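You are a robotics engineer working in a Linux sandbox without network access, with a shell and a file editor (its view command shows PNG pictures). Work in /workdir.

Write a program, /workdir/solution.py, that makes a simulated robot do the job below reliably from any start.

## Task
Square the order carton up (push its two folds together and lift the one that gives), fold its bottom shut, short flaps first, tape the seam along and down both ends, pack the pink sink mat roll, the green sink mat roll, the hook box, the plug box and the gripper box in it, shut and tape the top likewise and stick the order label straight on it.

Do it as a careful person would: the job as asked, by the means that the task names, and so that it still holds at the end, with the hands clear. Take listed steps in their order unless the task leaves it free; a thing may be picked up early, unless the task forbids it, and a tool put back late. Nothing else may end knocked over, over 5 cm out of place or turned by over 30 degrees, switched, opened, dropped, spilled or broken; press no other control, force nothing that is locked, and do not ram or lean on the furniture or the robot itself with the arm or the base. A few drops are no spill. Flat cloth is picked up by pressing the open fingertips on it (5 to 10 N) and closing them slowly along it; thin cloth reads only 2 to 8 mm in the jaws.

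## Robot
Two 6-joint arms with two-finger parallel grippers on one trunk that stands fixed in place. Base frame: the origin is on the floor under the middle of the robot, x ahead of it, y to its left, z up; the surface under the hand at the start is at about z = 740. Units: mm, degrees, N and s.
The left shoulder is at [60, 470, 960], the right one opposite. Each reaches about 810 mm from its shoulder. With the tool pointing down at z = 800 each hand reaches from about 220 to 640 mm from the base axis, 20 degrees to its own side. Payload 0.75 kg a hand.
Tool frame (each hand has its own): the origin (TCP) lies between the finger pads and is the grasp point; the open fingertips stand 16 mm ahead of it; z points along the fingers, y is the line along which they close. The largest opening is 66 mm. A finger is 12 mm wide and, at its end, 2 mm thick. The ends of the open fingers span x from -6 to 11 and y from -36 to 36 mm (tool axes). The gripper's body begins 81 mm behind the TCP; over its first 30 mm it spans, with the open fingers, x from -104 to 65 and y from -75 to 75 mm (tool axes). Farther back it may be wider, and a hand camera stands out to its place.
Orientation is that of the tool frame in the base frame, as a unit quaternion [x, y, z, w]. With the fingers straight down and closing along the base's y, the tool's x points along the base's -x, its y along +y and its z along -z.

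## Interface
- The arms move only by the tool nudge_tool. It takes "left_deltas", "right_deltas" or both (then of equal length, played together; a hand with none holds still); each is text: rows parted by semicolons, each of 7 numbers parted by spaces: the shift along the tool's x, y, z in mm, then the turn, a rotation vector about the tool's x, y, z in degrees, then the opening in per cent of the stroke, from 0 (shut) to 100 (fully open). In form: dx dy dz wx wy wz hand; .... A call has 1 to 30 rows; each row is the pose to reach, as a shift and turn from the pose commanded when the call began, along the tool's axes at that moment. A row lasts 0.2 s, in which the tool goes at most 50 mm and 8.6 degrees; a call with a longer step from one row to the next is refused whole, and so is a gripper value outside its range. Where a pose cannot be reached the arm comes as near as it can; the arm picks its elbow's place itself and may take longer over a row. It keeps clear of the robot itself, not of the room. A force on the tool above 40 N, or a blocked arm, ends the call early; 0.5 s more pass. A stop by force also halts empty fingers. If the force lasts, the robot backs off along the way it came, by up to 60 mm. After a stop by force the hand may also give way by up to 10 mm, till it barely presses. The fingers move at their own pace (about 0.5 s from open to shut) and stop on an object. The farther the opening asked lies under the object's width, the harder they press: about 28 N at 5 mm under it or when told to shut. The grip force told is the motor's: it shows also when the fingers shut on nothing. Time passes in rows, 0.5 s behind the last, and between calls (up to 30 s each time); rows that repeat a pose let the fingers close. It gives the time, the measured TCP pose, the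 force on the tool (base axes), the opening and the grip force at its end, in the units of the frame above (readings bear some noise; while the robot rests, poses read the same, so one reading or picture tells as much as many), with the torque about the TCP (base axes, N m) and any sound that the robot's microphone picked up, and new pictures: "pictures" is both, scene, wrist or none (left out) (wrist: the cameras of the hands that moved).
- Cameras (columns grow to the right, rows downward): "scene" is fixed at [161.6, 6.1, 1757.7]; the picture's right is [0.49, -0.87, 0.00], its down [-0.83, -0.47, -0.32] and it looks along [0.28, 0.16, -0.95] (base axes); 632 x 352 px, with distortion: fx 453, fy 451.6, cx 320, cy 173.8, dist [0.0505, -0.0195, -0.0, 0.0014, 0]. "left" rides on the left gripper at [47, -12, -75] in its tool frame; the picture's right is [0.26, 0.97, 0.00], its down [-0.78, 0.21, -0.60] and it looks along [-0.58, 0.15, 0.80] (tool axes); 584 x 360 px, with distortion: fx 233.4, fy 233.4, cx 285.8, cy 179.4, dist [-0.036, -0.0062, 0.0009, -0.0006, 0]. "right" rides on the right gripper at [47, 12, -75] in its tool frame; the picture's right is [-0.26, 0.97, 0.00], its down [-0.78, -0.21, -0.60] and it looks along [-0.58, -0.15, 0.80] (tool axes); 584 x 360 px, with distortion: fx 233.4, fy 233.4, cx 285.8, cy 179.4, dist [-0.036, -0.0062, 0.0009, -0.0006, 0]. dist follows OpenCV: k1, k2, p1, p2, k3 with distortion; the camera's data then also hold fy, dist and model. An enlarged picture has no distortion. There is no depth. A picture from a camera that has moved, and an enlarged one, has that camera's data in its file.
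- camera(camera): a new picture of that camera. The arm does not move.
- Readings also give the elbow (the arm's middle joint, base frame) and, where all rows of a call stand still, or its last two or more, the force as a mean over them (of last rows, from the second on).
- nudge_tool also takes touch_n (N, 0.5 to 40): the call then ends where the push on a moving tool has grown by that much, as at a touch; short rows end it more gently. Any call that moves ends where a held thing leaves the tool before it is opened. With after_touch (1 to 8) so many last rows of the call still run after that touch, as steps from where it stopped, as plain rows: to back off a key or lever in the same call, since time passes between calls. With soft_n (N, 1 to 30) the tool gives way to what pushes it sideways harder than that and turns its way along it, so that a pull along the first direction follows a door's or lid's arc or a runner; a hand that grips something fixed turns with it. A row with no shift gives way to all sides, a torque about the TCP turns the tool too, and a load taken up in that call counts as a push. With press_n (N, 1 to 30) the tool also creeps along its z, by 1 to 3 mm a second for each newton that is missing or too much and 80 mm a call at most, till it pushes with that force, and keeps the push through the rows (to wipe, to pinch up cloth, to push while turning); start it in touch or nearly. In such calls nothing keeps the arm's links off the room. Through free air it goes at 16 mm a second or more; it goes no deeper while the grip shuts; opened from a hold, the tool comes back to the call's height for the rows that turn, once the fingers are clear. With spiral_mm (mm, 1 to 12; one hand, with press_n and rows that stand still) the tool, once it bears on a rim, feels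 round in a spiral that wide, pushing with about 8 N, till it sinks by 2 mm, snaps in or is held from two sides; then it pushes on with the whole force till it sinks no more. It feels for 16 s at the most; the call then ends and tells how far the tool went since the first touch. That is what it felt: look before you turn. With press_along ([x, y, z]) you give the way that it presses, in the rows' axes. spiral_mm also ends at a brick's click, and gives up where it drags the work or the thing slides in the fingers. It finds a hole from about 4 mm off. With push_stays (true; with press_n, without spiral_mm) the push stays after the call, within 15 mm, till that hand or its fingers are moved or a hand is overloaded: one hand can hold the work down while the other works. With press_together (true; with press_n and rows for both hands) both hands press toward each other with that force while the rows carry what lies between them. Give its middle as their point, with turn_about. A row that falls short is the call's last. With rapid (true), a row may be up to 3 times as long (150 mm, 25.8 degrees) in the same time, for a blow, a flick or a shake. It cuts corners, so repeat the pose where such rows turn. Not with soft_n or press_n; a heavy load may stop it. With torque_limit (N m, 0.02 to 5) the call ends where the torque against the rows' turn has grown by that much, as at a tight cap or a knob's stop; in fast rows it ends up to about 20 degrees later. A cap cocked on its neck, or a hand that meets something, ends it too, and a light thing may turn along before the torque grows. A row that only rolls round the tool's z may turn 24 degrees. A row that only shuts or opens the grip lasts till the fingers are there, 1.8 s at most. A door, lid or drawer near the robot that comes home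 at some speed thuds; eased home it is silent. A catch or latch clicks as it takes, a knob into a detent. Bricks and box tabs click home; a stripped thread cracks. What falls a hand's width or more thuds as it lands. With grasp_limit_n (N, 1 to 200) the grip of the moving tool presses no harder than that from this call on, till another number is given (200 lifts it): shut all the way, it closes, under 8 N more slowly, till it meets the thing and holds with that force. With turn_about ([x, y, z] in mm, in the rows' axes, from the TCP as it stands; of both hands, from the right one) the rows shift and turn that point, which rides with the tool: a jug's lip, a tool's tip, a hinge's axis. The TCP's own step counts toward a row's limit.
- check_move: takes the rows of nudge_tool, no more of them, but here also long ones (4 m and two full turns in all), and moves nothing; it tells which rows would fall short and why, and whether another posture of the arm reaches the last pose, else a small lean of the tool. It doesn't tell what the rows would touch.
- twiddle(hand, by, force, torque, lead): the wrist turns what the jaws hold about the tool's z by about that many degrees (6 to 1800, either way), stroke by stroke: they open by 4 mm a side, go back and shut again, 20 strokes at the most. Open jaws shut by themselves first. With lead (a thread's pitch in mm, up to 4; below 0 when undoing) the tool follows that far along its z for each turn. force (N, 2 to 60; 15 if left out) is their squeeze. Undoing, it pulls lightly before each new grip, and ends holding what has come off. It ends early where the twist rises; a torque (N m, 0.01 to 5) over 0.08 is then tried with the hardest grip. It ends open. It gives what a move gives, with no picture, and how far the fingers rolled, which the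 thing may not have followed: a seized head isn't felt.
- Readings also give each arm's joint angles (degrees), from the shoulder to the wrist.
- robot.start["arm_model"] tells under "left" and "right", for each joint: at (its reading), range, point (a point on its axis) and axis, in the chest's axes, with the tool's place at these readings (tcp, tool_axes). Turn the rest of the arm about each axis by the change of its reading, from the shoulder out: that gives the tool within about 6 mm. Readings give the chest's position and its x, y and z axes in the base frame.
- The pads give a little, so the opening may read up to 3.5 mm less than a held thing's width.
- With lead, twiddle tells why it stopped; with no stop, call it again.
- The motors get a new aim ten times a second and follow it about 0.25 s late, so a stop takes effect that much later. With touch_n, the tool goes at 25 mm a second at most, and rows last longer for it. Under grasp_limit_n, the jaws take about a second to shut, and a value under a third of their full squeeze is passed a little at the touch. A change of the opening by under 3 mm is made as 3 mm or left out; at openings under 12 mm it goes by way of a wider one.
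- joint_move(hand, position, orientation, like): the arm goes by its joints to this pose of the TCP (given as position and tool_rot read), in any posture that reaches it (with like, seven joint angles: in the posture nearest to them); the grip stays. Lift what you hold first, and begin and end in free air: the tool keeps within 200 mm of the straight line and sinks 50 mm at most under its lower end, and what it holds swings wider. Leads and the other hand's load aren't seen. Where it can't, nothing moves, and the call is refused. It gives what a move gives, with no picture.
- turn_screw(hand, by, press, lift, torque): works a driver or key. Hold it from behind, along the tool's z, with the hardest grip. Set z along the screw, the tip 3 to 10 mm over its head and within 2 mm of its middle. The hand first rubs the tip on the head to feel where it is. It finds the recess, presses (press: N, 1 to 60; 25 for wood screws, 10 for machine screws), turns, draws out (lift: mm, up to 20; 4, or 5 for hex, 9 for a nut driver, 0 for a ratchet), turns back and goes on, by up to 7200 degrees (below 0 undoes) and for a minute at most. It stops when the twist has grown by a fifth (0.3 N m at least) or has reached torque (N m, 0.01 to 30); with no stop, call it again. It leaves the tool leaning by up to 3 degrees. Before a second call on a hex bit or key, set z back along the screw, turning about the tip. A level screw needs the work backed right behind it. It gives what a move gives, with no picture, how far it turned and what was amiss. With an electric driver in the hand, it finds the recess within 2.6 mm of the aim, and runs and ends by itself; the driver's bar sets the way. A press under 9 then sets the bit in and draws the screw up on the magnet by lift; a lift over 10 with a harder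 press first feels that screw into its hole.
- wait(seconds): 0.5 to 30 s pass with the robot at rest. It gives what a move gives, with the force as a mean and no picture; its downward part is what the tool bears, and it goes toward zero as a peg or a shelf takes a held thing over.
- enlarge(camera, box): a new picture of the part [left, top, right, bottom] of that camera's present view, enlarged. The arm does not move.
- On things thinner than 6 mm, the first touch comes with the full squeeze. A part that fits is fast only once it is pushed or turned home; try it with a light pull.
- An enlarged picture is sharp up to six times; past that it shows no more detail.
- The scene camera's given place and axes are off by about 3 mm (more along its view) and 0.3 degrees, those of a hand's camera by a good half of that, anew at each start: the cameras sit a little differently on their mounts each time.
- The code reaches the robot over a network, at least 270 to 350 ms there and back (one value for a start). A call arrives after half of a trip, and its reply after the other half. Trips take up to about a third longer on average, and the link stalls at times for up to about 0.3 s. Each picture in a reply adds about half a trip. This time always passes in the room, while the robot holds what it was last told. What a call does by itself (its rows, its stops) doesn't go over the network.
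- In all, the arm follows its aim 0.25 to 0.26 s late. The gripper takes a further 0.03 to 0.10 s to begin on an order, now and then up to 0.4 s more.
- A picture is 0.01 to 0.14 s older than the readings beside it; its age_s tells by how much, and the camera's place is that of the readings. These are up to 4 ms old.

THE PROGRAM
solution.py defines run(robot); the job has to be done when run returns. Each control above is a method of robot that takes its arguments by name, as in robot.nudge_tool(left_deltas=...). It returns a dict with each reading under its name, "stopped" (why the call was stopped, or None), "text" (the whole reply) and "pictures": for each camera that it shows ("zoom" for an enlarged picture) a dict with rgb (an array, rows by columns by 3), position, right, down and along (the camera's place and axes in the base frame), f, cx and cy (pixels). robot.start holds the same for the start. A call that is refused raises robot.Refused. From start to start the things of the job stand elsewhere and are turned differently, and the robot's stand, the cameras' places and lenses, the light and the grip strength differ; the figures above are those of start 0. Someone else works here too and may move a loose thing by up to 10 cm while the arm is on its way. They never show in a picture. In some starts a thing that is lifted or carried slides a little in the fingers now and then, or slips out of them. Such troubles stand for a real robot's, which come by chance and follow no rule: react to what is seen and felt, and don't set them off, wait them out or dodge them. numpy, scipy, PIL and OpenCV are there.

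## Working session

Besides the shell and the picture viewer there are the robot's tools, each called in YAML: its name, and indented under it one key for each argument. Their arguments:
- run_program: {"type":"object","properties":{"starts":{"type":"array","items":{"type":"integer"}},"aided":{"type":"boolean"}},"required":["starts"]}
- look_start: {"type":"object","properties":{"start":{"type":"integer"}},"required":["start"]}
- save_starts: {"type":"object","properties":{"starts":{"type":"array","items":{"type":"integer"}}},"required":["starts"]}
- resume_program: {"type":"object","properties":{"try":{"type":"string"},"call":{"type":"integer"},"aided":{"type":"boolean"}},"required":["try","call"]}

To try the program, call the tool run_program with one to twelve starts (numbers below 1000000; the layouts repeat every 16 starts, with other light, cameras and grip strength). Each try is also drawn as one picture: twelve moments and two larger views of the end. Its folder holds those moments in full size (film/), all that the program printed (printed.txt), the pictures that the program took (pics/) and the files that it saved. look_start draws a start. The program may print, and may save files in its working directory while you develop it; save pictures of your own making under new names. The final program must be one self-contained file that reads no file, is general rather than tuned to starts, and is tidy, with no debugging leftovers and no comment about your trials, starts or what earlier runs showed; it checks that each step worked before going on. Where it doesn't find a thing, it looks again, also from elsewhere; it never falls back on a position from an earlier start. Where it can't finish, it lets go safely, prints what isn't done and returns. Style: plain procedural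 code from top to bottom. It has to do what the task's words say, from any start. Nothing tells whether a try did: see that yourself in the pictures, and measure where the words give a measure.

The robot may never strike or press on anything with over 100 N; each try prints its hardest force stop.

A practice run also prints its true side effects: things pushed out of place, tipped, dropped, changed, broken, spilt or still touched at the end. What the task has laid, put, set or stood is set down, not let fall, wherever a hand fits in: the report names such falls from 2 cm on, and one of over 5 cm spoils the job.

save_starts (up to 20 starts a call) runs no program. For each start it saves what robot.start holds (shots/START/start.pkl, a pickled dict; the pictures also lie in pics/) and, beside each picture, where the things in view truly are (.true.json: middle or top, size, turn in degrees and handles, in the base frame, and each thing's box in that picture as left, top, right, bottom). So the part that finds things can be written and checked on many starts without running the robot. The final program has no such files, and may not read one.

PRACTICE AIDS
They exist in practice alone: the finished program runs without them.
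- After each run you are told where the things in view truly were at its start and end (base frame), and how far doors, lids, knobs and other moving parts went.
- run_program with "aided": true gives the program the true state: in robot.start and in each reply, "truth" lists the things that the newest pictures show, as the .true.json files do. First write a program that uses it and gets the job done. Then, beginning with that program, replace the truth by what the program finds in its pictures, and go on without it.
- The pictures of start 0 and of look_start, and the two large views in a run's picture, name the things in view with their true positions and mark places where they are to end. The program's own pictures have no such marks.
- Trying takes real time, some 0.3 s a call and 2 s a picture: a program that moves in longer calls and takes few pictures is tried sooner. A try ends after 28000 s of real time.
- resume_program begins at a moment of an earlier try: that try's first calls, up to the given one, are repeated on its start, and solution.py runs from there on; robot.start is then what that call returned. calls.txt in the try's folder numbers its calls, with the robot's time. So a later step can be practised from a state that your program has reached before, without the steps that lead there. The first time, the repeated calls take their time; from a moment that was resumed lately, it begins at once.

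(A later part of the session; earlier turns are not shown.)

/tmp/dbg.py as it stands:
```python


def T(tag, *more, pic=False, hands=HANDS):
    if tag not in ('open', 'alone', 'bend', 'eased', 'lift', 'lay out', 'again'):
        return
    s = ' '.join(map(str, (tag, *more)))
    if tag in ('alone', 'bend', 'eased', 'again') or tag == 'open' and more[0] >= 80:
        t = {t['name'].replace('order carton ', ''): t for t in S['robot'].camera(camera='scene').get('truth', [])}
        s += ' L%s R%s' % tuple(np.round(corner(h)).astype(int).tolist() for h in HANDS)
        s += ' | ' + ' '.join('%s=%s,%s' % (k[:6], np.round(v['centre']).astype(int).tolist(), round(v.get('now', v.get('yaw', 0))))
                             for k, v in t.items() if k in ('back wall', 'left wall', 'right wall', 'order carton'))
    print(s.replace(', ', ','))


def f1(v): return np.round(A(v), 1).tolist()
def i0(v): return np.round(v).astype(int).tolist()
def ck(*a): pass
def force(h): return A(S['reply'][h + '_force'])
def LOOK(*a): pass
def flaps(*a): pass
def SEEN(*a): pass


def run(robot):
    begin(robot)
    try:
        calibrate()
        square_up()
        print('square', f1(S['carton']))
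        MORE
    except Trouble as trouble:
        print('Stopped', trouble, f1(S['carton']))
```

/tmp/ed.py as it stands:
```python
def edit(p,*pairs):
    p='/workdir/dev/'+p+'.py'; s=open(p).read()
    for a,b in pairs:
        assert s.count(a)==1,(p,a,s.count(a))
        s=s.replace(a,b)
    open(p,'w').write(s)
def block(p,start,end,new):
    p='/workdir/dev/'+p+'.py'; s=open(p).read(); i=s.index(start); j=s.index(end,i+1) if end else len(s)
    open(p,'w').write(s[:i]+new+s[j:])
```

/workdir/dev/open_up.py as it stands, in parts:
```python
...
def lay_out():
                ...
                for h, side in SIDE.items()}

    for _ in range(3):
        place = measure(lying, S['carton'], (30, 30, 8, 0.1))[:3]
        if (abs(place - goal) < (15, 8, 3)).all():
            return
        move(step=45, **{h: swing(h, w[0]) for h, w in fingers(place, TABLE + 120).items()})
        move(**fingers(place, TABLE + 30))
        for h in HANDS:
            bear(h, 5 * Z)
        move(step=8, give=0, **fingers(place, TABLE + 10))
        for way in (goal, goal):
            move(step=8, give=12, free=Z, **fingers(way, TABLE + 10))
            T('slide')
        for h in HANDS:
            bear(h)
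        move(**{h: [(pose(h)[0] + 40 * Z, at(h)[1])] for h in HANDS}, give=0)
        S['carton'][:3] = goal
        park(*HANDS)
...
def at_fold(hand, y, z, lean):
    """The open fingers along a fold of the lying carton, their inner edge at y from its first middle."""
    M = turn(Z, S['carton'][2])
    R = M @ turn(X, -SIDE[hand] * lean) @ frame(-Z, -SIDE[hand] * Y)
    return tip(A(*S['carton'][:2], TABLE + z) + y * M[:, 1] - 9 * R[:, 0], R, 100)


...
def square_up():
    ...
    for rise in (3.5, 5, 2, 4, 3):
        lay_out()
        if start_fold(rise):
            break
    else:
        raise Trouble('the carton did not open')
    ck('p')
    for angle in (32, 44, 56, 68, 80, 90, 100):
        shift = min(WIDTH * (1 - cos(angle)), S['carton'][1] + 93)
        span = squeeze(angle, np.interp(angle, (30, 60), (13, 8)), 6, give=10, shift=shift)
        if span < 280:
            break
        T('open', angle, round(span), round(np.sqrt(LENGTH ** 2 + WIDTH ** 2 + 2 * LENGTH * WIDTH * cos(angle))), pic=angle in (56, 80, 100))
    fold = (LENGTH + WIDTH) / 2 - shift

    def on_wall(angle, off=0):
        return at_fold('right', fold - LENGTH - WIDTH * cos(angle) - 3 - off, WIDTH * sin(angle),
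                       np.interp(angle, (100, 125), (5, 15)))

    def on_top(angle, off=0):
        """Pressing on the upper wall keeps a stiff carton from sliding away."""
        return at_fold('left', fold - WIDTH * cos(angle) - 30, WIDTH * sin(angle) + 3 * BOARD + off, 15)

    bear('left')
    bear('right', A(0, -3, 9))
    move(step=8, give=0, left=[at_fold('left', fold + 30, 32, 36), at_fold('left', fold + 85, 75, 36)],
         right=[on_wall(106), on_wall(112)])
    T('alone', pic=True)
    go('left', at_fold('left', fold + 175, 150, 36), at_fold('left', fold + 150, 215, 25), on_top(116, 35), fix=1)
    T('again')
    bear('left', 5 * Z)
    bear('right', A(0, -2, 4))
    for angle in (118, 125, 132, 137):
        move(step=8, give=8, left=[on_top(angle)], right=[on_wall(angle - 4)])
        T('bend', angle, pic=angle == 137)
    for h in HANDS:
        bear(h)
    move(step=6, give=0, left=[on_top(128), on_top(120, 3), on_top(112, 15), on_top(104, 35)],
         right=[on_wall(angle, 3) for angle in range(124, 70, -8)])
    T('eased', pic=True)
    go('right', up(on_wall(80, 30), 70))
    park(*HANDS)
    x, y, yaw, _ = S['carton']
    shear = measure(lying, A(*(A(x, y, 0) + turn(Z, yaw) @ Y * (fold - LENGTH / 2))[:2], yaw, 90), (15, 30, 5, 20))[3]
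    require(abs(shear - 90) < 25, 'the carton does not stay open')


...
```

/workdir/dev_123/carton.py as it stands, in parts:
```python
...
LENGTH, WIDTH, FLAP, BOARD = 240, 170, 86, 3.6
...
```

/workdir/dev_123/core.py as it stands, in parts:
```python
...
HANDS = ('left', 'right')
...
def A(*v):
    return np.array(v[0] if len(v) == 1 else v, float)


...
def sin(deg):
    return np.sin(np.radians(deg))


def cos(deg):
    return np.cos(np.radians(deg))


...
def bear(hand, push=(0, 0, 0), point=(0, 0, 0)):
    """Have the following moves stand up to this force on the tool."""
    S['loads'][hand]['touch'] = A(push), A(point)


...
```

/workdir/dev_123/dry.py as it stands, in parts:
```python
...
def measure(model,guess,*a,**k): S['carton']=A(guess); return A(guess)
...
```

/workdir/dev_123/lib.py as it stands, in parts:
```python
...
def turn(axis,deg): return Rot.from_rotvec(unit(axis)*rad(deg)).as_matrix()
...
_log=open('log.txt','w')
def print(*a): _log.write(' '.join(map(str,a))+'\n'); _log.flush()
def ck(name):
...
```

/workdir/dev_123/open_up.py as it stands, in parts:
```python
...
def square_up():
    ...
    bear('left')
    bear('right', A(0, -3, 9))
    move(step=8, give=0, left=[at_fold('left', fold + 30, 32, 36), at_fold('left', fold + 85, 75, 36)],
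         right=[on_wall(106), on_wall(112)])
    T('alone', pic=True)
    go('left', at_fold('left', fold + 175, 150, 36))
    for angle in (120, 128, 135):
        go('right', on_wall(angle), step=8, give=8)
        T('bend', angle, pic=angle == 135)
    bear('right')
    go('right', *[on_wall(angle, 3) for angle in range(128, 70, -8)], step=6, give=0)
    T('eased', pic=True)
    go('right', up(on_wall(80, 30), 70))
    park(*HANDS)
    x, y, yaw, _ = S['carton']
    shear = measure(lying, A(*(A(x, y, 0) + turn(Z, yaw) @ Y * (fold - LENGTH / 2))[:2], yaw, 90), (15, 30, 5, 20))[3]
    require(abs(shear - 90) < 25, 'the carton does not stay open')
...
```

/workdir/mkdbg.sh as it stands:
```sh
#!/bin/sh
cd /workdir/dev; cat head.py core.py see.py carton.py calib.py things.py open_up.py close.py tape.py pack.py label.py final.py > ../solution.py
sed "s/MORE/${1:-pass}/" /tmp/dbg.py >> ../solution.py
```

run_program:
  starts: [147,163]
  aided: true

```text
start 147: the program ran to its end; ended at 197 s after 89 calls; force stops 0; side effects: none; picture: runs/126_start147/film.png
truly, at the start (base frame, mm): order carton middle [440.0, 120.0, 742.0], turned -90.0 degrees; sink mat roll middle [410.0, 310.0, 760.0], turned 0.0 degrees; order carton inside top [395.0, 120.0, 828.0], turned -90.0 degrees; sink mat roll middle [410.0, 385.0, 760.0], turned 0.0 degrees; hook box middle [295.0, -224.0, 757.0], turned 79.0 degrees; plug box middle [440.0, -230.0, 757.0], turned 0.0 degrees; gripper box middle [561.0, -235.0, 755.0], turned -12.0 degrees; order label middle [620.0, 330.0, 815.0], turned -90.0 degrees; order carton back bottom flap middle [346.0, -50.0, 752.0], turned to 0.0 degrees (shut 90.0, open 0.0); order carton back wall middle [440.0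, -50.0, 752.0], turned to 178.0 degrees (shut 90.0, open 0.0); order carton front bottom flap middle [346.0, 120.0, 742.0], turned to 0.0 degrees (shut 90.0, open 0.0); order carton back top flap middle [534.0, -50.0, 752.0], turned to 0.0 degrees (shut 90.0, open 0.0); order carton left bottom flap middle [350.0, 155.0, 749.0], turned to 0.0 degrees (shut 90.0, open 0.0); order carton left wall middle [440.0, 155.0, 749.0], turned to 2.0 degrees (shut 90.0, open 0.0); stock tape roll middle [430.0, 530.0, 764.0], turned -90.0 degrees; label feeder middle [646.0, 330.0, 777.0], turned -90.0 degrees
truly, at the end (base frame, mm): order carton middle [433.0, -16.0, 742.0], turned -94.0 degrees; sink mat roll middle [410.0, 310.0, 760.0], turned 0.0 degrees; order carton inside top [389.0, -13.0, 828.0], turned -94.0 degrees; sink mat roll middle [410.0, 385.0, 760.0], turned 0.0 degrees; hook box middle [295.0, -224.0, 757.0], turned 79.0 degrees; plug box middle [440.0, -230.0, 757.0], turned 0.0 degrees; gripper box middle [561.0, -235.0, 755.0], turned -12.0 degrees; order label middle [620.0, 330.0, 815.0], turned -90.0 degrees; door lever middle [139.0, 672.0, 1021.0], turned to -0.0 degrees (shut 0.0, open 40.0); stock tape roll middle [430.0, 530.0, 764.0], turned -90.0 degrees; red tape gun middle [458.0, -358.0, 769.0], turned 5.0 degrees
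truly, parts that move: order carton back bottom flap turns from 90 (shut) to 0 (open) degrees: 0 at the start, 0 to 0.1 on the way, 0.1 at the end; order carton back wall turns from 90 (shut) to 0 (open) degrees: 178 at the start, 45 to 178 on the way, 94.7 at the end; order carton front bottom flap turns from 90 (shut) to 0 (open) degrees: 0 at the start, 0 to 0 on the way, 0 at the end; order carton back top flap turns from 90 (shut) to 0 (open) degrees: 0 at the start, 0 to 0.1 on the way, 0.1 at the end; order carton left bottom flap turns from 90 (shut) to 0 (open) degrees: 0 at the start, 0 to 0 on the way, 0 at the end; order carton left wall turns from 90 (shut) to 0 (open) degrees: 2 at the start, 2 to 135 on the way, 85.3 at the end; door lever turns from 0 (shut) to 40 (open) degrees: -0 at the start, -0 to -0 on the way, -0 at the end; order carton left top flap turns from 90 (shut) to 0 (open) degrees: 0 at the start, 0 to 0 on the way, -0 at the end
lay out [445.0,51.9,0.0] [293,-190]
MISS right [ -7.  -3. -15.  -0.   0.  -0.] [-5. -5.  0.] time_s: 129.1
left_position: [464.4, 234.8, 892.7]
left_tool_rot: [0.709, -0.699, -0.055, -0.071]
left_force: [-4.8, 2.8, -0.1]
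left_wrist_torque: [0.03, 0.04, -0.05]
left_gripper_width: 66.0
left_fin
lift 9 0.5
lift 10 0.8
lift 22 6.4
open 32 395 395
open 44 380 381
open 56 364 363
open 68 338 342
open 80 304 317 L[450,117,765] R[439,-150,912] | order =[445,-5,754],-92 left w=[449,103,852],87 right =[439,-139,827],87 back w=[444,-32,925],93
alone L[454,203,810] R[438,-59,900] | order =[440,-12,742],-92 left w=[443,146,820],115 right =[437,-97,822],115 back w=[441,60,900],65
again L[454,158,939] R[438,-59,900] | order =[439,-12,742],-91 right =[437,-98,821],115 back w=[440,60,899],65 left w=[443,145,820],115
bend 118 L[455,166,894] R[437,-58,896] | order =[431,-21,745],-95 right =[424,-97,822],121 left w=[446,145,814],121 back w=[439,70,892],59
bend 125 L[449,178,886] R[442,-45,883] | order =[433,-23,744],-93 right =[430,-92,816],126 left w=[442,150,810],126 back w=[439,80,883],54
bend 132 L[451,195,873] R[443,-27,873] | order =[434,-20,745],-93 right =[431,-82,813],132 left w=[443,160,804],132 back w=[440,97,872],48
bend 137 L[452,205,866] R[445,-16,868] | order =[435,-17,746],-93 right =[432,-76,811],135 left w=[443,166,800],135 back w=[441,107,865],45
eased L[454,124,957] R[443,-178,898] | order =[433,-16,742],-94 right =[424,-144,828],85 left w=[441,99,829],85 back w=[432,-30,915],95
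MISS right [ 2.  6. 14.  0. -0.  1.] [3. 1. 2.] time_s: 196.3
left_position: [244.2, 445.5, 1117.5]
left_tool_rot: [-0.026, 1.0, 0.004, 0.003]
left_force: [2.7, -0.9, 1.8]
left_wrist_torque: [-0.05, -0.05, 0.05]
left_gripper_width: 66.0
left_finger
square [431.1, -21.3, -4.1, 85.4]

start 163: the program ran to its end; ended at 211 s after 95 calls; force stops 0; side effects: none; picture: runs/126_start163/film.png
truly, at the start (base frame, mm): order carton middle [440.0, 120.0, 742.0], turned -90.0 degrees; sink mat roll middle [410.0, 310.0, 760.0], turned 0.0 degrees; order carton inside top [395.0, 120.0, 828.0], turned -90.0 degrees; sink mat roll middle [410.0, 385.0, 760.0], turned 0.0 degrees; hook box middle [295.0, -224.0, 757.0], turned 79.0 degrees; plug box middle [440.0, -230.0, 757.0], turned 0.0 degrees; gripper box middle [561.0, -235.0, 755.0], turned -12.0 degrees; order label middle [620.0, 330.0, 815.0], turned -90.0 degrees; order carton left wall middle [440.0, 155.0, 749.0], turned to 2.0 degrees (shut 90.0, open 0.0); order carton left top flap middle [530.0, 155.0, 749.0], turned to 0.0 degrees (shut 90.0, open 0.0); order carton left bottom flap middle [350.0, 155.0, 749.0], turned to 0.0 degrees (shut 90.0, open 0.0); label feeder middle [646.0, 330.0, 777.0], turned -90.0 degrees; order carton front top flap middle [534.0, 120.0, 742.0], turned to 0.0 degrees (shut 90.0, open 0.0); order carton front bottom flap middle [346.0, 120.0, 742.0], turned to 0.0 degrees (shut 90.0, open 0.0); stock tape roll middle [430.0, 530.0, 764.0], turned -90.0 degrees; order carton back bottom flap middle [346.0, -50.0, 752.0], turned to 0.0 degrees (shut 90.0, open 0.0)
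truly, at the end (base frame, mm): order carton middle [438.0, -9.0, 742.0], turned -91.0 degrees; sink mat roll middle [410.0, 310.0, 760.0], turned 0.0 degrees; order carton inside top [393.0, -8.0, 828.0], turned -91.0 degrees; sink mat roll middle [410.0, 385.0, 760.0], turned 0.0 degrees; hook box middle [295.0, -224.0, 757.0], turned 79.0 degrees; plug box middle [440.0, -230.0, 757.0], turned 0.0 degrees; gripper box middle [561.0, -235.0, 755.0], turned -12.0 degrees; order label middle [620.0, 330.0, 815.0], turned -90.0 degrees; stock tape roll middle [430.0, 530.0, 764.0], turned -90.0 degrees; red tape gun middle [458.0, -358.0, 769.0], turned 5.0 degrees
truly, parts that move: order carton left wall turns from 90 (shut) to 0 (open) degrees: 2 at the start, 2 to 135 on the way, 84.1 at the end; order carton left top flap turns from 90 (shut) to 0 (open) degrees: 0 at the start, 0 to 0 on the way, 0 at the end; order carton left bottom flap turns from 90 (shut) to 0 (open) degrees: 0 at the start, 0 to 0 on the way, 0 at the end; order carton front top flap turns from 90 (shut) to 0 (open) degrees: 0 at the start, 0 to 0.2 on the way, 0.2 at the end; order carton front bottom flap turns from 90 (shut) to 0 (open) degrees: 0 at the start, 0 to 0 on the way, 0 at the end; order carton back bottom flap turns from 90 (shut) to 0 (open) degrees: 0 at the start, 0 to 0.1 on the way, 0.1 at the end; order carton back wall turns from 90 (shut) to 0 (open) degrees: 178 at the start, 45 to 178 on the way, 95.9 at the end; order carton back top flap turns from 90 (shut) to 0 (open) degrees: 0 at the start, 0 to 0.1 on the way, 0.1 at the end
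lay out [445.0,46.6,0.0] [292,-198]
MISS right [  0.  -6. -14.  -1.   1.  -0.] [-5. -4. -0.] time_s: 109.9
left_position: [446.6, 159.5, 888.7]
left_tool_rot: [-0.022, 0.996, -0.09, 0.011]
left_force: [-4.1, 2.5, -0.2]
left_wrist_torque: [0.05, 0.02, -0.08]
left_gripper_width: 0.0
left_finger
MISS right [ -1.  -8. -14.  -1.   0.  -0.] [-5. -5. -0.] time_s: 126.9
left_position: [460.9, 165.6, 884.1]
left_tool_rot: [-0.023, 0.996, -0.086, -0.002]
left_force: [-4.1, 3.3, -0.4]
left_wrist_torque: [0.06, 0.0, -0.09]
left_gripper_width: 0.0
left_finge
lift 9 0.6
lift 10 0.9
lift 22 6.1
open 32 395 395
open 44 381 381
open 56 363 363
open 68 332 342
open 80 299 317 L[448,112,766] R[444,-149,914] | order =[444,-8,755],-90 left w=[445,103,854],90 right =[444,-139,828],90 back w=[444,-28,927],90
alone L[449,205,810] R[440,-60,898] | order =[439,-14,742],-89 left w=[437,146,819],117 right =[441,-97,820],117 back w=[438,63,897],63
again L[452,158,939] R[440,-59,898] | order =[439,-14,742],-89 right =[441,-97,820],117 back w=[438,63,897],63 left w=[437,146,819],117
bend 118 L[450,166,896] R[441,-56,897] | order =[437,-15,742],-91 right =[436,-93,818],121 left w=[440,150,816],121 back w=[438,72,892],59
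bend 125 L[449,179,888] R[446,-45,884] | order =[437,-15,745],-91 right =[437,-87,820],124 left w=[439,156,811],124 back w=[438,84,886],56
bend 132 L[446,195,875] R[449,-28,875] | order =[438,-15,746],-90 right =[438,-78,815],131 left w=[438,164,805],131 back w=[438,101,874],49
bend 137 L[449,205,868] R[448,-15,866] | order =[437,-10,744],-91 right =[436,-70,809],135 left w=[440,173,801],135 back w=[440,113,866],45
eased L[451,121,957] R[452,-180,901] | order =[438,-9,742],-91 right =[435,-139,828],84 left w=[439,104,828],84 back w=[437,-26,915],96
square [439.9, -17.6, -1.3, 84.0]
```

```bash
cd /workdir && python3 - <<'E'
exec(open('/tmp/ed.py').read())
edit('open_up',
("fold - WIDTH * cos(angle) - 30, WIDTH * sin(angle) + 3 * BOARD + off, 15)","fold - WIDTH * cos(angle) - 100, WIDTH * sin(angle) + 3 * BOARD + off, 22)"),
("at_fold('left', fold + 150, 215, 25), on_top(116, 35), fix=1)","at_fold('left', fold + 150, 220, 25), on_top(116, 35), fix=1)"),
("(118, 125, 132, 137)","(117, 124, 130, 135)"),
("pic=angle == 137","pic=angle == 135"))
E
./mkdbg.sh
```

```text
(no output)
```

run_program:
  starts: [147,163]
  aided: true

```text
start 147: the program ran to its end; ended at 198 s after 89 calls; force stops 0; side effects: none; picture: runs/127_start147/film.png
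truly, at the start (base frame, mm): order carton middle [440.0, 120.0, 742.0], turned -90.0 degrees; sink mat roll middle [410.0, 310.0, 760.0], turned 0.0 degrees; order carton inside top [395.0, 120.0, 828.0], turned -90.0 degrees; sink mat roll middle [410.0, 385.0, 760.0], turned 0.0 degrees; hook box middle [295.0, -224.0, 757.0], turned 79.0 degrees; plug box middle [440.0, -230.0, 757.0], turned 0.0 degrees; gripper box middle [561.0, -235.0, 755.0], turned -12.0 degrees; order label middle [620.0, 330.0, 815.0], turned -90.0 degrees; order carton back bottom flap middle [346.0, -50.0, 752.0], turned to 0.0 degrees (shut 90.0, open 0.0); order carton back wall middle [440.0, -50.0, 752.0], turned to 178.0 degrees (shut 90.0, open 0.0); order carton front bottom flap middle [346.0, 120.0, 742.0], turned to 0.0 degrees (shut 90.0, open 0.0); order carton back top flap middle [534.0, -50.0, 752.0], turned to 0.0 degrees (shut 90.0, open 0.0); order carton left bottom flap middle [350.0, 155.0, 749.0], turned to 0.0 degrees (shut 90.0, open 0.0); order carton left wall middle [440.0, 155.0, 749.0], turned to 2.0 degrees (shut 90.0, open 0.0); stock tape roll middle [430.0, 530.0, 764.0], turned -90.0 degrees; label feeder middle [646.0, 330.0, 777.0], turned -90.0 degrees
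truly, at the end (base frame, mm): order carton middle [439.0, -27.0, 742.0], turned -92.0 degrees; sink mat roll middle [410.0, 318.0, 760.0], turned 0.0 degrees; order carton inside top [394.0, -25.0, 828.0], turned -92.0 degrees; sink mat roll middle [410.0, 385.0, 760.0], turned 0.0 degrees; hook box middle [295.0, -224.0, 757.0], turned 79.0 degrees; plug box middle [440.0, -230.0, 757.0], turned 0.0 degrees; gripper box middle [561.0, -235.0, 755.0], turned -12.0 degrees; order label middle [620.0, 330.0, 815.0], turned -90.0 degrees; door lever middle [139.0, 672.0, 1021.0], turned to -0.0 degrees (shut 0.0, open 40.0); stock tape roll middle [430.0, 530.0, 764.0], turned -90.0 degrees; red tape gun middle [458.0, -358.0, 769.0], turned 5.0 degrees
truly, parts that move: order carton back bottom flap turns from 90 (shut) to 0 (open) degrees: 0 at the start, 0 to 0.1 on the way, 0.1 at the end; order carton back wall turns from 90 (shut) to 0 (open) degrees: 178 at the start, 45 to 178 on the way, 100.5 at the end; order carton front bottom flap turns from 90 (shut) to 0 (open) degrees: 0 at the start, 0 to 0.2 on the way, 0.2 at the end; order carton back top flap turns from 90 (shut) to 0 (open) degrees: 0 at the start, 0 to 0.1 on the way, 0.1 at the end; order carton left bottom flap turns from 90 (shut) to 0 (open) degrees: 0 at the start, 0 to 0 on the way, -0 at the end; order carton left wall turns from 90 (shut) to 0 (open) degrees: 2 at the start, 2 to 135 on the way, 79.5 at the end; door lever turns from 0 (shut) to 40 (open) degrees: -0 at the start, -0 to -0 on the way, -0 at the end; order carton left top flap turns from 90 (shut) to 0 (open) degrees: 0 at the start, 0 to 0 on the way, -0 at the end
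lay out [445.0,51.9,0.0] [293,-190]
MISS right [ -2.  -4. -17.  -2.   1.  -0.] [-4. -4.  1.] time_s: 110.3
left_position: [441.7, 159.1, 890.0]
left_tool_rot: [-0.023, 0.995, -0.092, 0.013]
left_force: [-4.9, 3.2, 0.1]
left_wrist_torque: [0.08, 0.0, -0.07]
left_gripper_width: 0.0
left_finger_
MISS right [ -7.  -5. -15.   0.   0.  -1.] [-5. -6. -0.] time_s: 130.2
left_position: [468.5, 235.0, 893.0]
left_tool_rot: [0.707, -0.702, -0.053, -0.072]
left_force: [-5.7, 2.3, 0.4]
left_wrist_torque: [-0.04, 0.01, -0.06]
left_gripper_width: 65.8
left_fin
lift 9 0.5
lift 10 0.8
lift 22 6.2
open 32 394 395
open 44 380 381
open 56 363 363
open 68 337 342
open 80 306 317 L[451,116,765] R[439,-152,912] | order =[444,-5,754],-93 left w=[451,101,852],86 right =[436,-141,827],86 back w=[443,-34,925],94
alone L[459,203,812] R[440,-61,901] | order =[440,-12,742],-93 left w=[446,145,821],114 right =[435,-98,822],114 back w=[441,58,901],66
again L[450,87,934] R[439,-60,901] | order =[439,-13,742],-93 back w=[441,59,900],65 right =[434,-98,822],115 left w=[445,145,821],115
bend 117 L[453,94,903] R[438,-61,899] | order =[439,-17,742],-93 back w=[443,60,897],63 right =[435,-100,820],117 left w=[447,143,818],117
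bend 124 L[452,109,887] R[442,-49,884] | order =[438,-27,742],-93 back w=[443,75,881],53 right =[435,-97,813],127 left w=[446,145,810],127
bend 130 L[450,120,879] R[444,-32,877] | order =[437,-27,742],-92 back w=[442,85,873],49 left w=[445,150,806],131 right =[435,-92,809],131
bend 135 L[451,130,871] R[445,-20,869] | order =[437,-26,742],-93 back w=[443,94,865],45 left w=[445,155,802],135 right =[435,-87,805],135
eased L[452,53,961] R[444,-176,911] | order =[439,-27,742],-92 right =[434,-163,827],80 back w=[438,-56,913],100 left w=[443,80,828],80
square [436.7, -40.8, -2.3, 79.7]

start 163: the program ran to its end; ended at 196 s after 88 calls; force stops 0; side effects: none; picture: runs/127_start163/film.png
truly, at the start (base frame, mm): order carton middle [440.0, 120.0, 742.0], turned -90.0 degrees; sink mat roll middle [410.0, 310.0, 760.0], turned 0.0 degrees; order carton inside top [395.0, 120.0, 828.0], turned -90.0 degrees; sink mat roll middle [410.0, 385.0, 760.0], turned 0.0 degrees; hook box middle [295.0, -224.0, 757.0], turned 79.0 degrees; plug box middle [440.0, -230.0, 757.0], turned 0.0 degrees; gripper box middle [561.0, -235.0, 755.0], turned -12.0 degrees; order label middle [620.0, 330.0, 815.0], turned -90.0 degrees; order carton left wall middle [440.0, 155.0, 749.0], turned to 2.0 degrees (shut 90.0, open 0.0); order carton left top flap middle [530.0, 155.0, 749.0], turned to 0.0 degrees (shut 90.0, open 0.0); order carton left bottom flap middle [350.0, 155.0, 749.0], turned to 0.0 degrees (shut 90.0, open 0.0); label feeder middle [646.0, 330.0, 777.0], turned -90.0 degrees; order carton front top flap middle [534.0, 120.0, 742.0], turned to 0.0 degrees (shut 90.0, open 0.0); order carton front bottom flap middle [346.0, 120.0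, 742.0], turned to 0.0 degrees (shut 90.0, open 0.0); stock tape roll middle [430.0, 530.0, 764.0], turned -90.0 degrees; order carton back bottom flap middle [346.0, -50.0, 752.0], turned to 0.0 degrees (shut 90.0, open 0.0)
truly, at the end (base frame, mm): order carton middle [439.0, -23.0, 742.0], turned -92.0 degrees; sink mat roll middle [410.0, 310.0, 760.0], turned 0.0 degrees; order carton inside top [395.0, -22.0, 828.0], turned -92.0 degrees; sink mat roll middle [410.0, 385.0, 760.0], turned 0.0 degrees; hook box middle [295.0, -224.0, 757.0], turned 79.0 degrees; plug box middle [440.0, -230.0, 757.0], turned 0.0 degrees; gripper box middle [561.0, -235.0, 755.0], turned -12.0 degrees; order label middle [620.0, 330.0, 815.0], turned -90.0 degrees; stock tape roll middle [430.0, 530.0, 764.0], turned -90.0 degrees; red tape gun middle [458.0, -358.0, 769.0], turned 5.0 degrees
truly, parts that move: order carton left wall turns from 90 (shut) to 0 (open) degrees: 2 at the start, 2 to 135 on the way, 85.2 at the end; order carton left top flap turns from 90 (shut) to 0 (open) degrees: 0 at the start, 0 to 0 on the way, 0 at the end; order carton left bottom flap turns from 90 (shut) to 0 (open) degrees: 0 at the start, 0 to 0 on the way, 0 at the end; order carton front top flap turns from 90 (shut) to 0 (open) degrees: 0 at the start, 0 to 0 on the way, 0 at the end; order carton front bottom flap turns from 90 (shut) to 0 (open) degrees: 0 at the start, 0 to 1.1 on the way, 1.1 at the end; order carton back bottom flap turns from 90 (shut) to 0 (open) degrees: 0 at the start, 0 to 0.1 on the way, 0.1 at the end; order carton back wall turns from 90 (shut) to 0 (open) degrees: 178 at the start, 45 to 178 on the way, 94.8 at the end; order carton back top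 flap turns from 90 (shut) to 0 (open) degrees: 0 at the start, 0 to 0.1 on the way, 0.1 at the end
lay out [445.0,48.5,0.0] [294,-197]
MISS right [  0.  -6. -14.  -2.   1.  -0.] [-5. -4.  0.] time_s: 110.1
left_position: [444.0, 161.0, 887.9]
left_tool_rot: [-0.02, 0.996, -0.089, 0.015]
left_force: [-4.6, 3.4, 0.4]
left_wrist_torque: [0.1, 0.0, -0.1]
left_gripper_width: 0.0
left_finger_for
lift 9 0.3
lift 10 0.6
lift 22 5.7
open 32 393 395
open 44 380 381
open 56 362 363
open 68 336 342
open 80 303 317 L[448,113,765] R[437,-151,913] | order =[444,-8,754],-92 left w=[449,100,852],87 right =[439,-142,828],87 back w=[443,-33,925],93
alone L[452,204,810] R[435,-60,900] | order =[438,-13,742],-91 left w=[441,145,820],115 right =[436,-98,821],115 back w=[439,60,899],65
again L[450,89,938] R[435,-59,899] | order =[438,-14,742],-91 back w=[439,60,898],64 right =[436,-98,821],116 left w=[441,145,819],116
bend 117 L[447,90,898] R[436,-60,898] | order =[440,-25,742],-91 back w=[442,61,892],59 right =[439,-103,818],121 left w=[443,140,816],121
bend 124 L[447,107,886] R[442,-48,885] | order =[440,-25,742],-91 back w=[442,79,880],52 left w=[443,148,810],128 right =[439,-95,812],128
bend 130 L[446,120,878] R[442,-32,877] | order =[440,-25,742],-91 back w=[442,88,873],48 left w=[443,153,806],132 right =[440,-90,808],132
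bend 135 L[448,130,870] R[445,-20,870] | order =[439,-24,744],-92 back w=[442,99,865],45 left w=[444,159,801],135 right =[437,-83,808],135
eased L[448,53,959] R[442,-179,902] | order =[439,-23,742],-92 right =[435,-152,828],85 back w=[439,-37,915],95 left w=[443,92,829],85
square [438.4, -27.8, -1.9, 85.2]
```

```bash
cd /workdir && python3 - <<'E'
exec(open('/tmp/ed.py').read())
edit('open_up',
("    bear('left', 5 * Z)\n    bear('right', A(0, -2, 4))\n","    for h in HANDS:\n        bear(h, A(0, -3, 5))\n"),
("(117, 124, 130, 135)","(117, 124, 130, 134, 136)"),
("right=[on_wall(angle - 4)])","right=[on_wall(angle - 3)])"),
("pic=angle == 135","pic=angle == 136"))
E
sed -i "s/if tag not in ('open', 'alone', 'bend', 'eased', 'lift', 'lay out', 'again'):/if tag not in ('bend', 'eased') or tag == 'bend' and more[0] not in (117, 136):/" /tmp/dbg.py
python3 - <<'E'
s=open('/tmp/dbg.py').read()
if 'def print(' not in s:
    s=s.replace("def f1(v)","import builtins\ndef print(*a):\n    if a[0] != 'MISS': builtins.print(*a)\ndef f1(v)")
open('/tmp/dbg.py','w').write(s)
E
./mkdbg.sh
```

```text
(no output)
```

run_program:
  starts: [147,163,152,156]
  aided: true

```text
start 147: the program ran to its end; ended at 197 s after 85 calls; force stops 0; side effects: none; picture: runs/128_start147/film.png
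truly, at the start (base frame, mm): order carton middle [440.0, 120.0, 742.0], turned -90.0 degrees; sink mat roll middle [410.0, 310.0, 760.0], turned 0.0 degrees; order carton inside top [395.0, 120.0, 828.0], turned -90.0 degrees; sink mat roll middle [410.0, 385.0, 760.0], turned 0.0 degrees; hook box middle [295.0, -224.0, 757.0], turned 79.0 degrees; plug box middle [440.0, -230.0, 757.0], turned 0.0 degrees; gripper box middle [561.0, -235.0, 755.0], turned -12.0 degrees; order label middle [620.0, 330.0, 815.0], turned -90.0 degrees; order carton back bottom flap middle [346.0, -50.0, 752.0], turned to 0.0 degrees (shut 90.0, open 0.0); order carton back wall middle [440.0, -50.0, 752.0], turned to 178.0 degrees (shut 90.0, open 0.0); order carton front bottom flap middle [346.0, 120.0, 742.0], turned to 0.0 degrees (shut 90.0, open 0.0); order carton back top flap middle [534.0, -50.0, 752.0], turned to 0.0 degrees (shut 90.0, open 0.0); order carton left bottom flap middle [350.0, 155.0, 749.0], turned to 0.0 degrees (shut 90.0, open 0.0); order carton left wall middle [440.0, 155.0, 749.0], turned to 2.0 degrees (shut 90.0, open 0.0); stock tape roll middle [430.0, 530.0, 764.0], turned -90.0 degrees; label feeder middle [646.0, 330.0, 777.0], turned -90.0 degrees
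truly, at the end (base frame, mm): order carton middle [445.0, -29.0, 742.0], turned -88.0 degrees; sink mat roll middle [410.0, 310.0, 760.0], turned 0.0 degrees; order carton inside top [401.0, -30.0, 828.0], turned -88.0 degrees; sink mat roll middle [410.0, 385.0, 760.0], turned 0.0 degrees; hook box middle [295.0, -224.0, 757.0], turned 79.0 degrees; plug box middle [440.0, -230.0, 757.0], turned 0.0 degrees; gripper box middle [561.0, -235.0, 755.0], turned -12.0 degrees; order label middle [620.0, 330.0, 815.0], turned -90.0 degrees; door lever middle [139.0, 672.0, 1021.0], turned to -0.0 degrees (shut 0.0, open 40.0); stock tape roll middle [430.0, 530.0, 764.0], turned -90.0 degrees; red tape gun middle [458.0, -358.0, 769.0], turned 5.0 degrees
truly, parts that move: order carton back bottom flap turns from 90 (shut) to 0 (open) degrees: 0 at the start, 0 to 0.1 on the way, 0.1 at the end; order carton back wall turns from 90 (shut) to 0 (open) degrees: 178 at the start, 45 to 178 on the way, 90.9 at the end; order carton front bottom flap turns from 90 (shut) to 0 (open) degrees: 0 at the start, 0 to 0.4 on the way, 0.4 at the end; order carton back top flap turns from 90 (shut) to 0 (open) degrees: 0 at the start, 0 to 0.1 on the way, 0.1 at the end; order carton left bottom flap turns from 90 (shut) to 0 (open) degrees: 0 at the start, 0 to 0 on the way, -0 at the end; order carton left wall turns from 90 (shut) to 0 (open) degrees: 2 at the start, 2 to 135 on the way, 89.1 at the end; door lever turns from 0 (shut) to 40 (open) degrees: -0 at the start, -0 to -0 on the way, -0 at the end; order carton left top flap turns from 90 (shut) to 0 (open) degrees: 0 at the start, 0 to 0 on the way, -0 at the end
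bend 117 L[460,104,896] R[443,-55,896] | order =[445,-24,742],-91 back w=[446,66,890],58 left w=[447,143,815],122 right =[444,-100,817],122
bend 136 L[452,137,871] R[450,-18,870] | order =[444,-24,742],-89 back w=[442,96,865],45 left w=[440,157,802],135 right =[446,-85,805],135
eased L[446,48,954] R[453,-178,896] | order =[445,-29,742],-88 right =[449,-152,829],89 back w=[445,-31,915],91 left w=[442,92,829],89
square [444.0, -29.0, 1.4, 89.3]

start 163: the program ran to its end; ended at 195 s after 83 calls; force stops 0; side effects: none; picture: runs/128_start163/film.png
truly, at the start (base frame, mm): order carton middle [440.0, 120.0, 742.0], turned -90.0 degrees; sink mat roll middle [410.0, 310.0, 760.0], turned 0.0 degrees; order carton inside top [395.0, 120.0, 828.0], turned -90.0 degrees; sink mat roll middle [410.0, 385.0, 760.0], turned 0.0 degrees; hook box middle [295.0, -224.0, 757.0], turned 79.0 degrees; plug box middle [440.0, -230.0, 757.0], turned 0.0 degrees; gripper box middle [561.0, -235.0, 755.0], turned -12.0 degrees; order label middle [620.0, 330.0, 815.0], turned -90.0 degrees; order carton left wall middle [440.0, 155.0, 749.0], turned to 2.0 degrees (shut 90.0, open 0.0); order carton left top flap middle [530.0, 155.0, 749.0], turned to 0.0 degrees (shut 90.0, open 0.0); order carton left bottom flap middle [350.0, 155.0, 749.0], turned to 0.0 degrees (shut 90.0, open 0.0); label feeder middle [646.0, 330.0, 777.0], turned -90.0 degrees; order carton front top flap middle [534.0, 120.0, 742.0], turned to 0.0 degrees (shut 90.0, open 0.0); order carton front bottom flap middle [346.0, 120.0, 742.0], turned to 0.0 degrees (shut 90.0, open 0.0); stock tape roll middle [430.0, 530.0, 764.0], turned -90.0 degrees; order carton back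 bottom flap middle [346.0, -50.0, 752.0], turned to 0.0 degrees (shut 90.0, open 0.0)
truly, at the end (base frame, mm): order carton middle [437.0, -27.0, 742.0], turned -92.0 degrees; sink mat roll middle [410.0, 310.0, 760.0], turned 0.0 degrees; order carton inside top [393.0, -26.0, 828.0], turned -92.0 degrees; sink mat roll middle [410.0, 385.0, 760.0], turned 0.0 degrees; hook box middle [295.0, -224.0, 757.0], turned 79.0 degrees; plug box middle [440.0, -230.0, 757.0], turned 0.0 degrees; gripper box middle [561.0, -235.0, 755.0], turned -12.0 degrees; order label middle [620.0, 330.0, 815.0], turned -90.0 degrees; stock tape roll middle [430.0, 530.0, 764.0], turned -90.0 degrees; red tape gun middle [458.0, -358.0, 769.0], turned 5.0 degrees
truly, parts that move: order carton left wall turns from 90 (shut) to 0 (open) degrees: 2 at the start, 2 to 135 on the way, 89.1 at the end; order carton left top flap turns from 90 (shut) to 0 (open) degrees: 0 at the start, 0 to 0 on the way, 0 at the end; order carton left bottom flap turns from 90 (shut) to 0 (open) degrees: 0 at the start, 0 to 0 on the way, 0 at the end; order carton front top flap turns from 90 (shut) to 0 (open) degrees: 0 at the start, 0 to 0 on the way, 0 at the end; order carton front bottom flap turns from 90 (shut) to 0 (open) degrees: 0 at the start, 0 to 0 on the way, 0 at the end; order carton back bottom flap turns from 90 (shut) to 0 (open) degrees: 0 at the start, 0 to 0.1 on the way, 0.1 at the end; order carton back wall turns from 90 (shut) to 0 (open) degrees: 178 at the start, 45 to 178 on the way, 90.9 at the end; order carton back top flap turns from 90 (shut) to 0 (open) degrees: 0 at the start, 0 to 0.1 on the way, 0.1 at the end
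bend 117 L[458,106,894] R[436,-54,898] | order =[437,-27,742],-93 back w=[442,66,888],57 left w=[446,141,814],123 right =[432,-102,816],123
bend 136 L[453,138,870] R[446,-16,870] | order =[437,-24,742],-92 back w=[441,96,865],45 left w=[444,157,802],135 right =[435,-85,805],135
eased L[444,48,952] R[440,-177,898] | order =[437,-27,742],-92 right =[433,-150,829],89 back w=[437,-30,915],91 left w=[441,93,829],89
square [437.9, -27.5, -2.1, 89.1]

start 152: the program ran to its end; ended at 243 s after 91 calls; force stops 0; side effects: none; picture: runs/128_start152/film.png
truly, at the start (base frame, mm): sink mat roll middle [447.0, 309.0, 760.0], turned 1.0 degrees; order carton inside top [395.0, 120.0, 828.0], turned -90.0 degrees; sink mat roll middle [457.0, 407.0, 760.0], turned 16.0 degrees; hook box middle [345.0, -230.0, 757.0], turned 0.0 degrees; plug box middle [440.0, -230.0, 757.0], turned 0.0 degrees; gripper box middle [530.0, -230.0, 755.0], turned 0.0 degrees; order label middle [620.0, 330.0, 815.0], turned -90.0 degrees; order carton left bottom flap middle [350.0, 155.0, 749.0], turned to 0.0 degrees (shut 90.0, open 0.0); order carton left wall middle [440.0, 155.0, 749.0], turned to 2.0 degrees (shut 90.0, open 0.0); order carton front bottom flap middle [346.0, 120.0, 742.0], turned to 0.0 degrees (shut 90.0, open 0.0); order carton back bottom flap middle [346.0, -50.0, 752.0], turned to 0.0 degrees (shut 90.0, open 0.0); order carton left top flap middle [530.0, 155.0, 749.0], turned to 0.0 degrees (shut 90.0, open 0.0); order carton back wall middle [440.0, -50.0, 752.0], turned to 178.0 degrees (shut 90.0, open 0.0); label feeder middle [646.0, 330.0, 777.0], turned -90.0 degrees; order carton back top flap middle [534.0, -50.0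, 752.0], turned to 0.0 degrees (shut 90.0, open 0.0); stock tape roll middle [430.0, 530.0, 764.0], turned -90.0 degrees
truly, at the end (base frame, mm): order carton middle [445.0, -25.0, 742.0], turned -90.0 degrees; sink mat roll middle [447.0, 326.0, 760.0], turned 1.0 degrees; order carton inside top [400.0, -25.0, 828.0], turned -90.0 degrees; sink mat roll middle [457.0, 407.0, 760.0], turned 16.0 degrees; hook box middle [345.0, -230.0, 757.0], turned 0.0 degrees; plug box middle [440.0, -230.0, 757.0], turned 0.0 degrees; gripper box middle [530.0, -230.0, 755.0], turned 0.0 degrees; order label middle [620.0, 330.0, 815.0], turned -90.0 degrees; door lever middle [139.0, 672.0, 1021.0], turned to -0.0 degrees (shut 0.0, open 40.0); stock tape roll middle [430.0, 530.0, 764.0], turned -90.0 degrees
truly, parts that move: order carton left bottom flap turns from 90 (shut) to 0 (open) degrees: 0 at the start, 0 to 0 on the way, -0 at the end; order carton left wall turns from 90 (shut) to 0 (open) degrees: 2 at the start, 2 to 135 on the way, 80.8 at the end; order carton front bottom flap turns from 90 (shut) to 0 (open) degrees: 0 at the start, 0 to 0 on the way, 0 at the end; order carton back bottom flap turns from 90 (shut) to 0 (open) degrees: 0 at the start, 0 to 0.1 on the way, 0.1 at the end; order carton left top flap turns from 90 (shut) to 0 (open) degrees: 0 at the start, 0 to 0 on the way, -0 at the end; order carton back wall turns from 90 (shut) to 0 (open) degrees: 178 at the start, 45 to 178 on the way, 99.2 at the end; order carton back top flap turns from 90 (shut) to 0 (open) degrees: 0 at the start, 0 to 0.1 on the way, 0.1 at the end; door lever turns from 0 (shut) to 40 (open) degrees: -0 at the start, -0 to -0 on the way, -0 at the end
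bend 117 L[461,102,897] R[439,-56,895] | order =[446,-19,742],-92 back w=[449,71,890],58 left w=[452,148,815],122 right =[444,-95,817],122
bend 136 L[454,136,870] R[447,-16,871] | order =[444,-20,745],-90 back w=[444,103,865],45 left w=[444,163,801],135 right =[443,-80,809],135
eased L[444,47,954] R[449,-180,910] | order =[445,-25,742],-90 right =[445,-159,827],81 back w=[445,-50,913],99 left w=[444,84,828],81
square [442.8, -42.9, -0.1, 80.5]

start 156: the program ran to its end; ended at 202 s after 82 calls; force stops 0; side effects: none; picture: runs/128_start156/film.png
truly, at the start (base frame, mm): order carton middle [440.0, 120.0, 742.0], turned -90.0 degrees; sink mat roll middle [410.0, 310.0, 760.0], turned 0.0 degrees; order carton inside top [395.0, 120.0, 828.0], turned -90.0 degrees; sink mat roll middle [410.0, 385.0, 760.0], turned 0.0 degrees; hook box middle [345.0, -230.0, 757.0], turned 0.0 degrees; plug box middle [440.0, -230.0, 757.0], turned 0.0 degrees; gripper box middle [530.0, -230.0, 755.0], turned 0.0 degrees; order label middle [620.0, 330.0, 815.0], turned -90.0 degrees; order carton left wall middle [440.0, 155.0, 749.0], turned to 2.0 degrees (shut 90.0, open 0.0); order carton left top flap middle [530.0, 155.0, 749.0], turned to 0.0 degrees (shut 90.0, open 0.0); order carton left bottom flap middle [350.0, 155.0, 749.0], turned to 0.0 degrees (shut 90.0, open 0.0); label feeder middle [646.0, 330.0, 777.0], turned -90.0 degrees; order carton back bottom flap middle [346.0, -50.0, 752.0], turned to 0.0 degrees (shut 90.0, open 0.0); order carton front top flap middle [534.0, 120.0, 742.0], turned to 0.0 degrees (shut 90.0, open 0.0); order carton front bottom flap middle [346.0, 120.0, 742.0], turned to 0.0 degrees (shut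 90.0, open 0.0); order carton back wall middle [440.0, -50.0, 752.0], turned to 178.0 degrees (shut 90.0, open 0.0)
truly, at the end (base frame, mm): order carton middle [448.0, -25.0, 742.0], turned -89.0 degrees; sink mat roll middle [410.0, 310.0, 760.0], turned 0.0 degrees; order carton inside top [404.0, -26.0, 828.0], turned -89.0 degrees; sink mat roll middle [410.0, 385.0, 760.0], turned 0.0 degrees; hook box middle [345.0, -230.0, 757.0], turned 0.0 degrees; plug box middle [440.0, -230.0, 757.0], turned 0.0 degrees; gripper box middle [530.0, -230.0, 755.0], turned 0.0 degrees; order label middle [620.0, 330.0, 815.0], turned -90.0 degrees; door lever middle [139.0, 672.0, 1021.0], turned to -0.0 degrees (shut 0.0, open 40.0); stock tape roll middle [430.0, 530.0, 764.0], turned -90.0 degrees; red tape gun middle [458.0, -358.0, 769.0], turned 5.0 degrees
truly, parts that move: order carton left wall turns from 90 (shut) to 0 (open) degrees: 2 at the start, 2 to 135 on the way, 80.2 at the end; order carton left top flap turns from 90 (shut) to 0 (open) degrees: 0 at the start, 0 to 0 on the way, 0 at the end; order carton left bottom flap turns from 90 (shut) to 0 (open) degrees: 0 at the start, 0 to 0 on the way, 0 at the end; order carton back bottom flap turns from 90 (shut) to 0 (open) degrees: 0 at the start, 0 to 0.1 on the way, 0.1 at the end; order carton front top flap turns from 90 (shut) to 0 (open) degrees: 0 at the start, 0 to 0 on the way, 0 at the end; order carton front bottom flap turns from 90 (shut) to 0 (open) degrees: 0 at the start, 0 to 0.7 on the way, 0.7 at the end; order carton back wall turns from 90 (shut) to 0 (open) degrees: 178 at the start, 45 to 178 on the way, 99.8 at the end; door lever turns from 0 (shut) to 40 (open) degrees: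 -0 at the start, -0 to -0 on the way, -0 at the end
bend 117 L[461,105,898] R[441,-56,894] | order =[449,-14,742],-91 back w=[451,69,894],61 right =[447,-94,819],119 left w=[452,149,817],119
bend 136 L[454,137,870] R[451,-17,869] | order =[448,-20,742],-89 back w=[446,100,865],45 left w=[446,161,802],135 right =[449,-81,805],135
eased L[447,47,955] R[455,-179,910] | order =[448,-25,742],-89 right =[451,-161,827],81 back w=[449,-52,913],99 left w=[446,83,828],81
square [446.5, -39.2, 0.4, 80.5]
```

```bash
cd /workdir && python3 - <<'E'
exec(open('/tmp/ed.py').read())
edit('open_up',
("S['carton'][1] + 93)","S['carton'][1] + 81)"),
("""    shear = measure(lying, A(*(A(x, y, 0) + turn(Z, yaw) @ Y * (fold - LENGTH / 2))[:2], yaw, 90), (15, 30, 5, 20))[3]
""","""    middle = A(x, y, 0) + turn(Z, yaw) @ Y * (fold - LENGTH / 2 - 20)
    shear = measure(lying, A(*middle[:2], yaw, 86), (15, 30, 5, 20))[3]
"""))
E
sed -n '/^def square_up/,/^def holds_board/p' dev/open_up.py; ./mkdbg.sh "stand_up(); print('stood', f1(S['carton']))"
```

```text
def square_up():
    """Open the carton and bend it past square, so that it stays open."""
    for rise in (3.5, 5, 2, 4, 3):
        lay_out()
        if start_fold(rise):
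            break
    else:
        raise Trouble('the carton did not open')
    ck('p')
    for angle in (32, 44, 56, 68, 80, 90, 100):
        shift = min(WIDTH * (1 - cos(angle)), S['carton'][1] + 81)
        span = squeeze(angle, np.interp(angle, (30, 60), (13, 8)), 6, give=10, shift=shift)
        if span < 280:
            break
        T('open', angle, round(span), round(np.sqrt(LENGTH ** 2 + WIDTH ** 2 + 2 * LENGTH * WIDTH * cos(angle))), pic=angle in (56, 80, 100))
    fold = (LENGTH + WIDTH) / 2 - shift

    def on_wall(angle, off=0):
        return at_fold('right', fold - LENGTH - WIDTH * cos(angle) - 3 - off, WIDTH * sin(angle),
                       np.interp(angle, (100, 125), (5, 15)))

    def on_top(angle, off=0):
        """Pressing on the upper wall keeps a stiff carton from sliding away."""
        return at_fold('left', fold - WIDTH * cos(angle) - 100, WIDTH * sin(angle) + 3 * BOARD + off, 22)

    bear('left')
    bear('right', A(0, -3, 9))
    move(step=8, give=0, left=[at_fold('left', fold + 30, 32, 36), at_fold('left', fold + 85, 75, 36)],
         right=[on_wall(106), on_wall(112)])
    T('alone', pic=True)
    go('left', at_fold('left', fold + 175, 150, 36), at_fold('left', fold + 150, 220, 25), on_top(116, 35), fix=1)
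    T('again')
    for h in HANDS:
        bear(h, A(0, -3, 5))
    for angle in (117, 124, 130, 134, 136):
        move(step=8, give=8, left=[on_top(angle)], right=[on_wall(angle - 3)])
        T('bend', angle, pic=angle == 136)
    for h in HANDS:
        bear(h)
    move(step=6, give=0, left=[on_top(128), on_top(120, 3), on_top(112, 15), on_top(104, 35)],
         right=[on_wall(angle, 3) for angle in range(124, 70, -8)])
    T('eased', pic=True)
    go('right', up(on_wall(80, 30), 70))
    park(*HANDS)
    x, y, yaw, _ = S['carton']
    middle = A(x, y, 0) + turn(Z, yaw) @ Y * (fold - LENGTH / 2 - 20)
    shear = measure(lying, A(*middle[:2], yaw, 86), (15, 30, 5, 20))[3]
    require(abs(shear - 90) < 25, 'the carton does not stay open')


def holds_board(hand):
```

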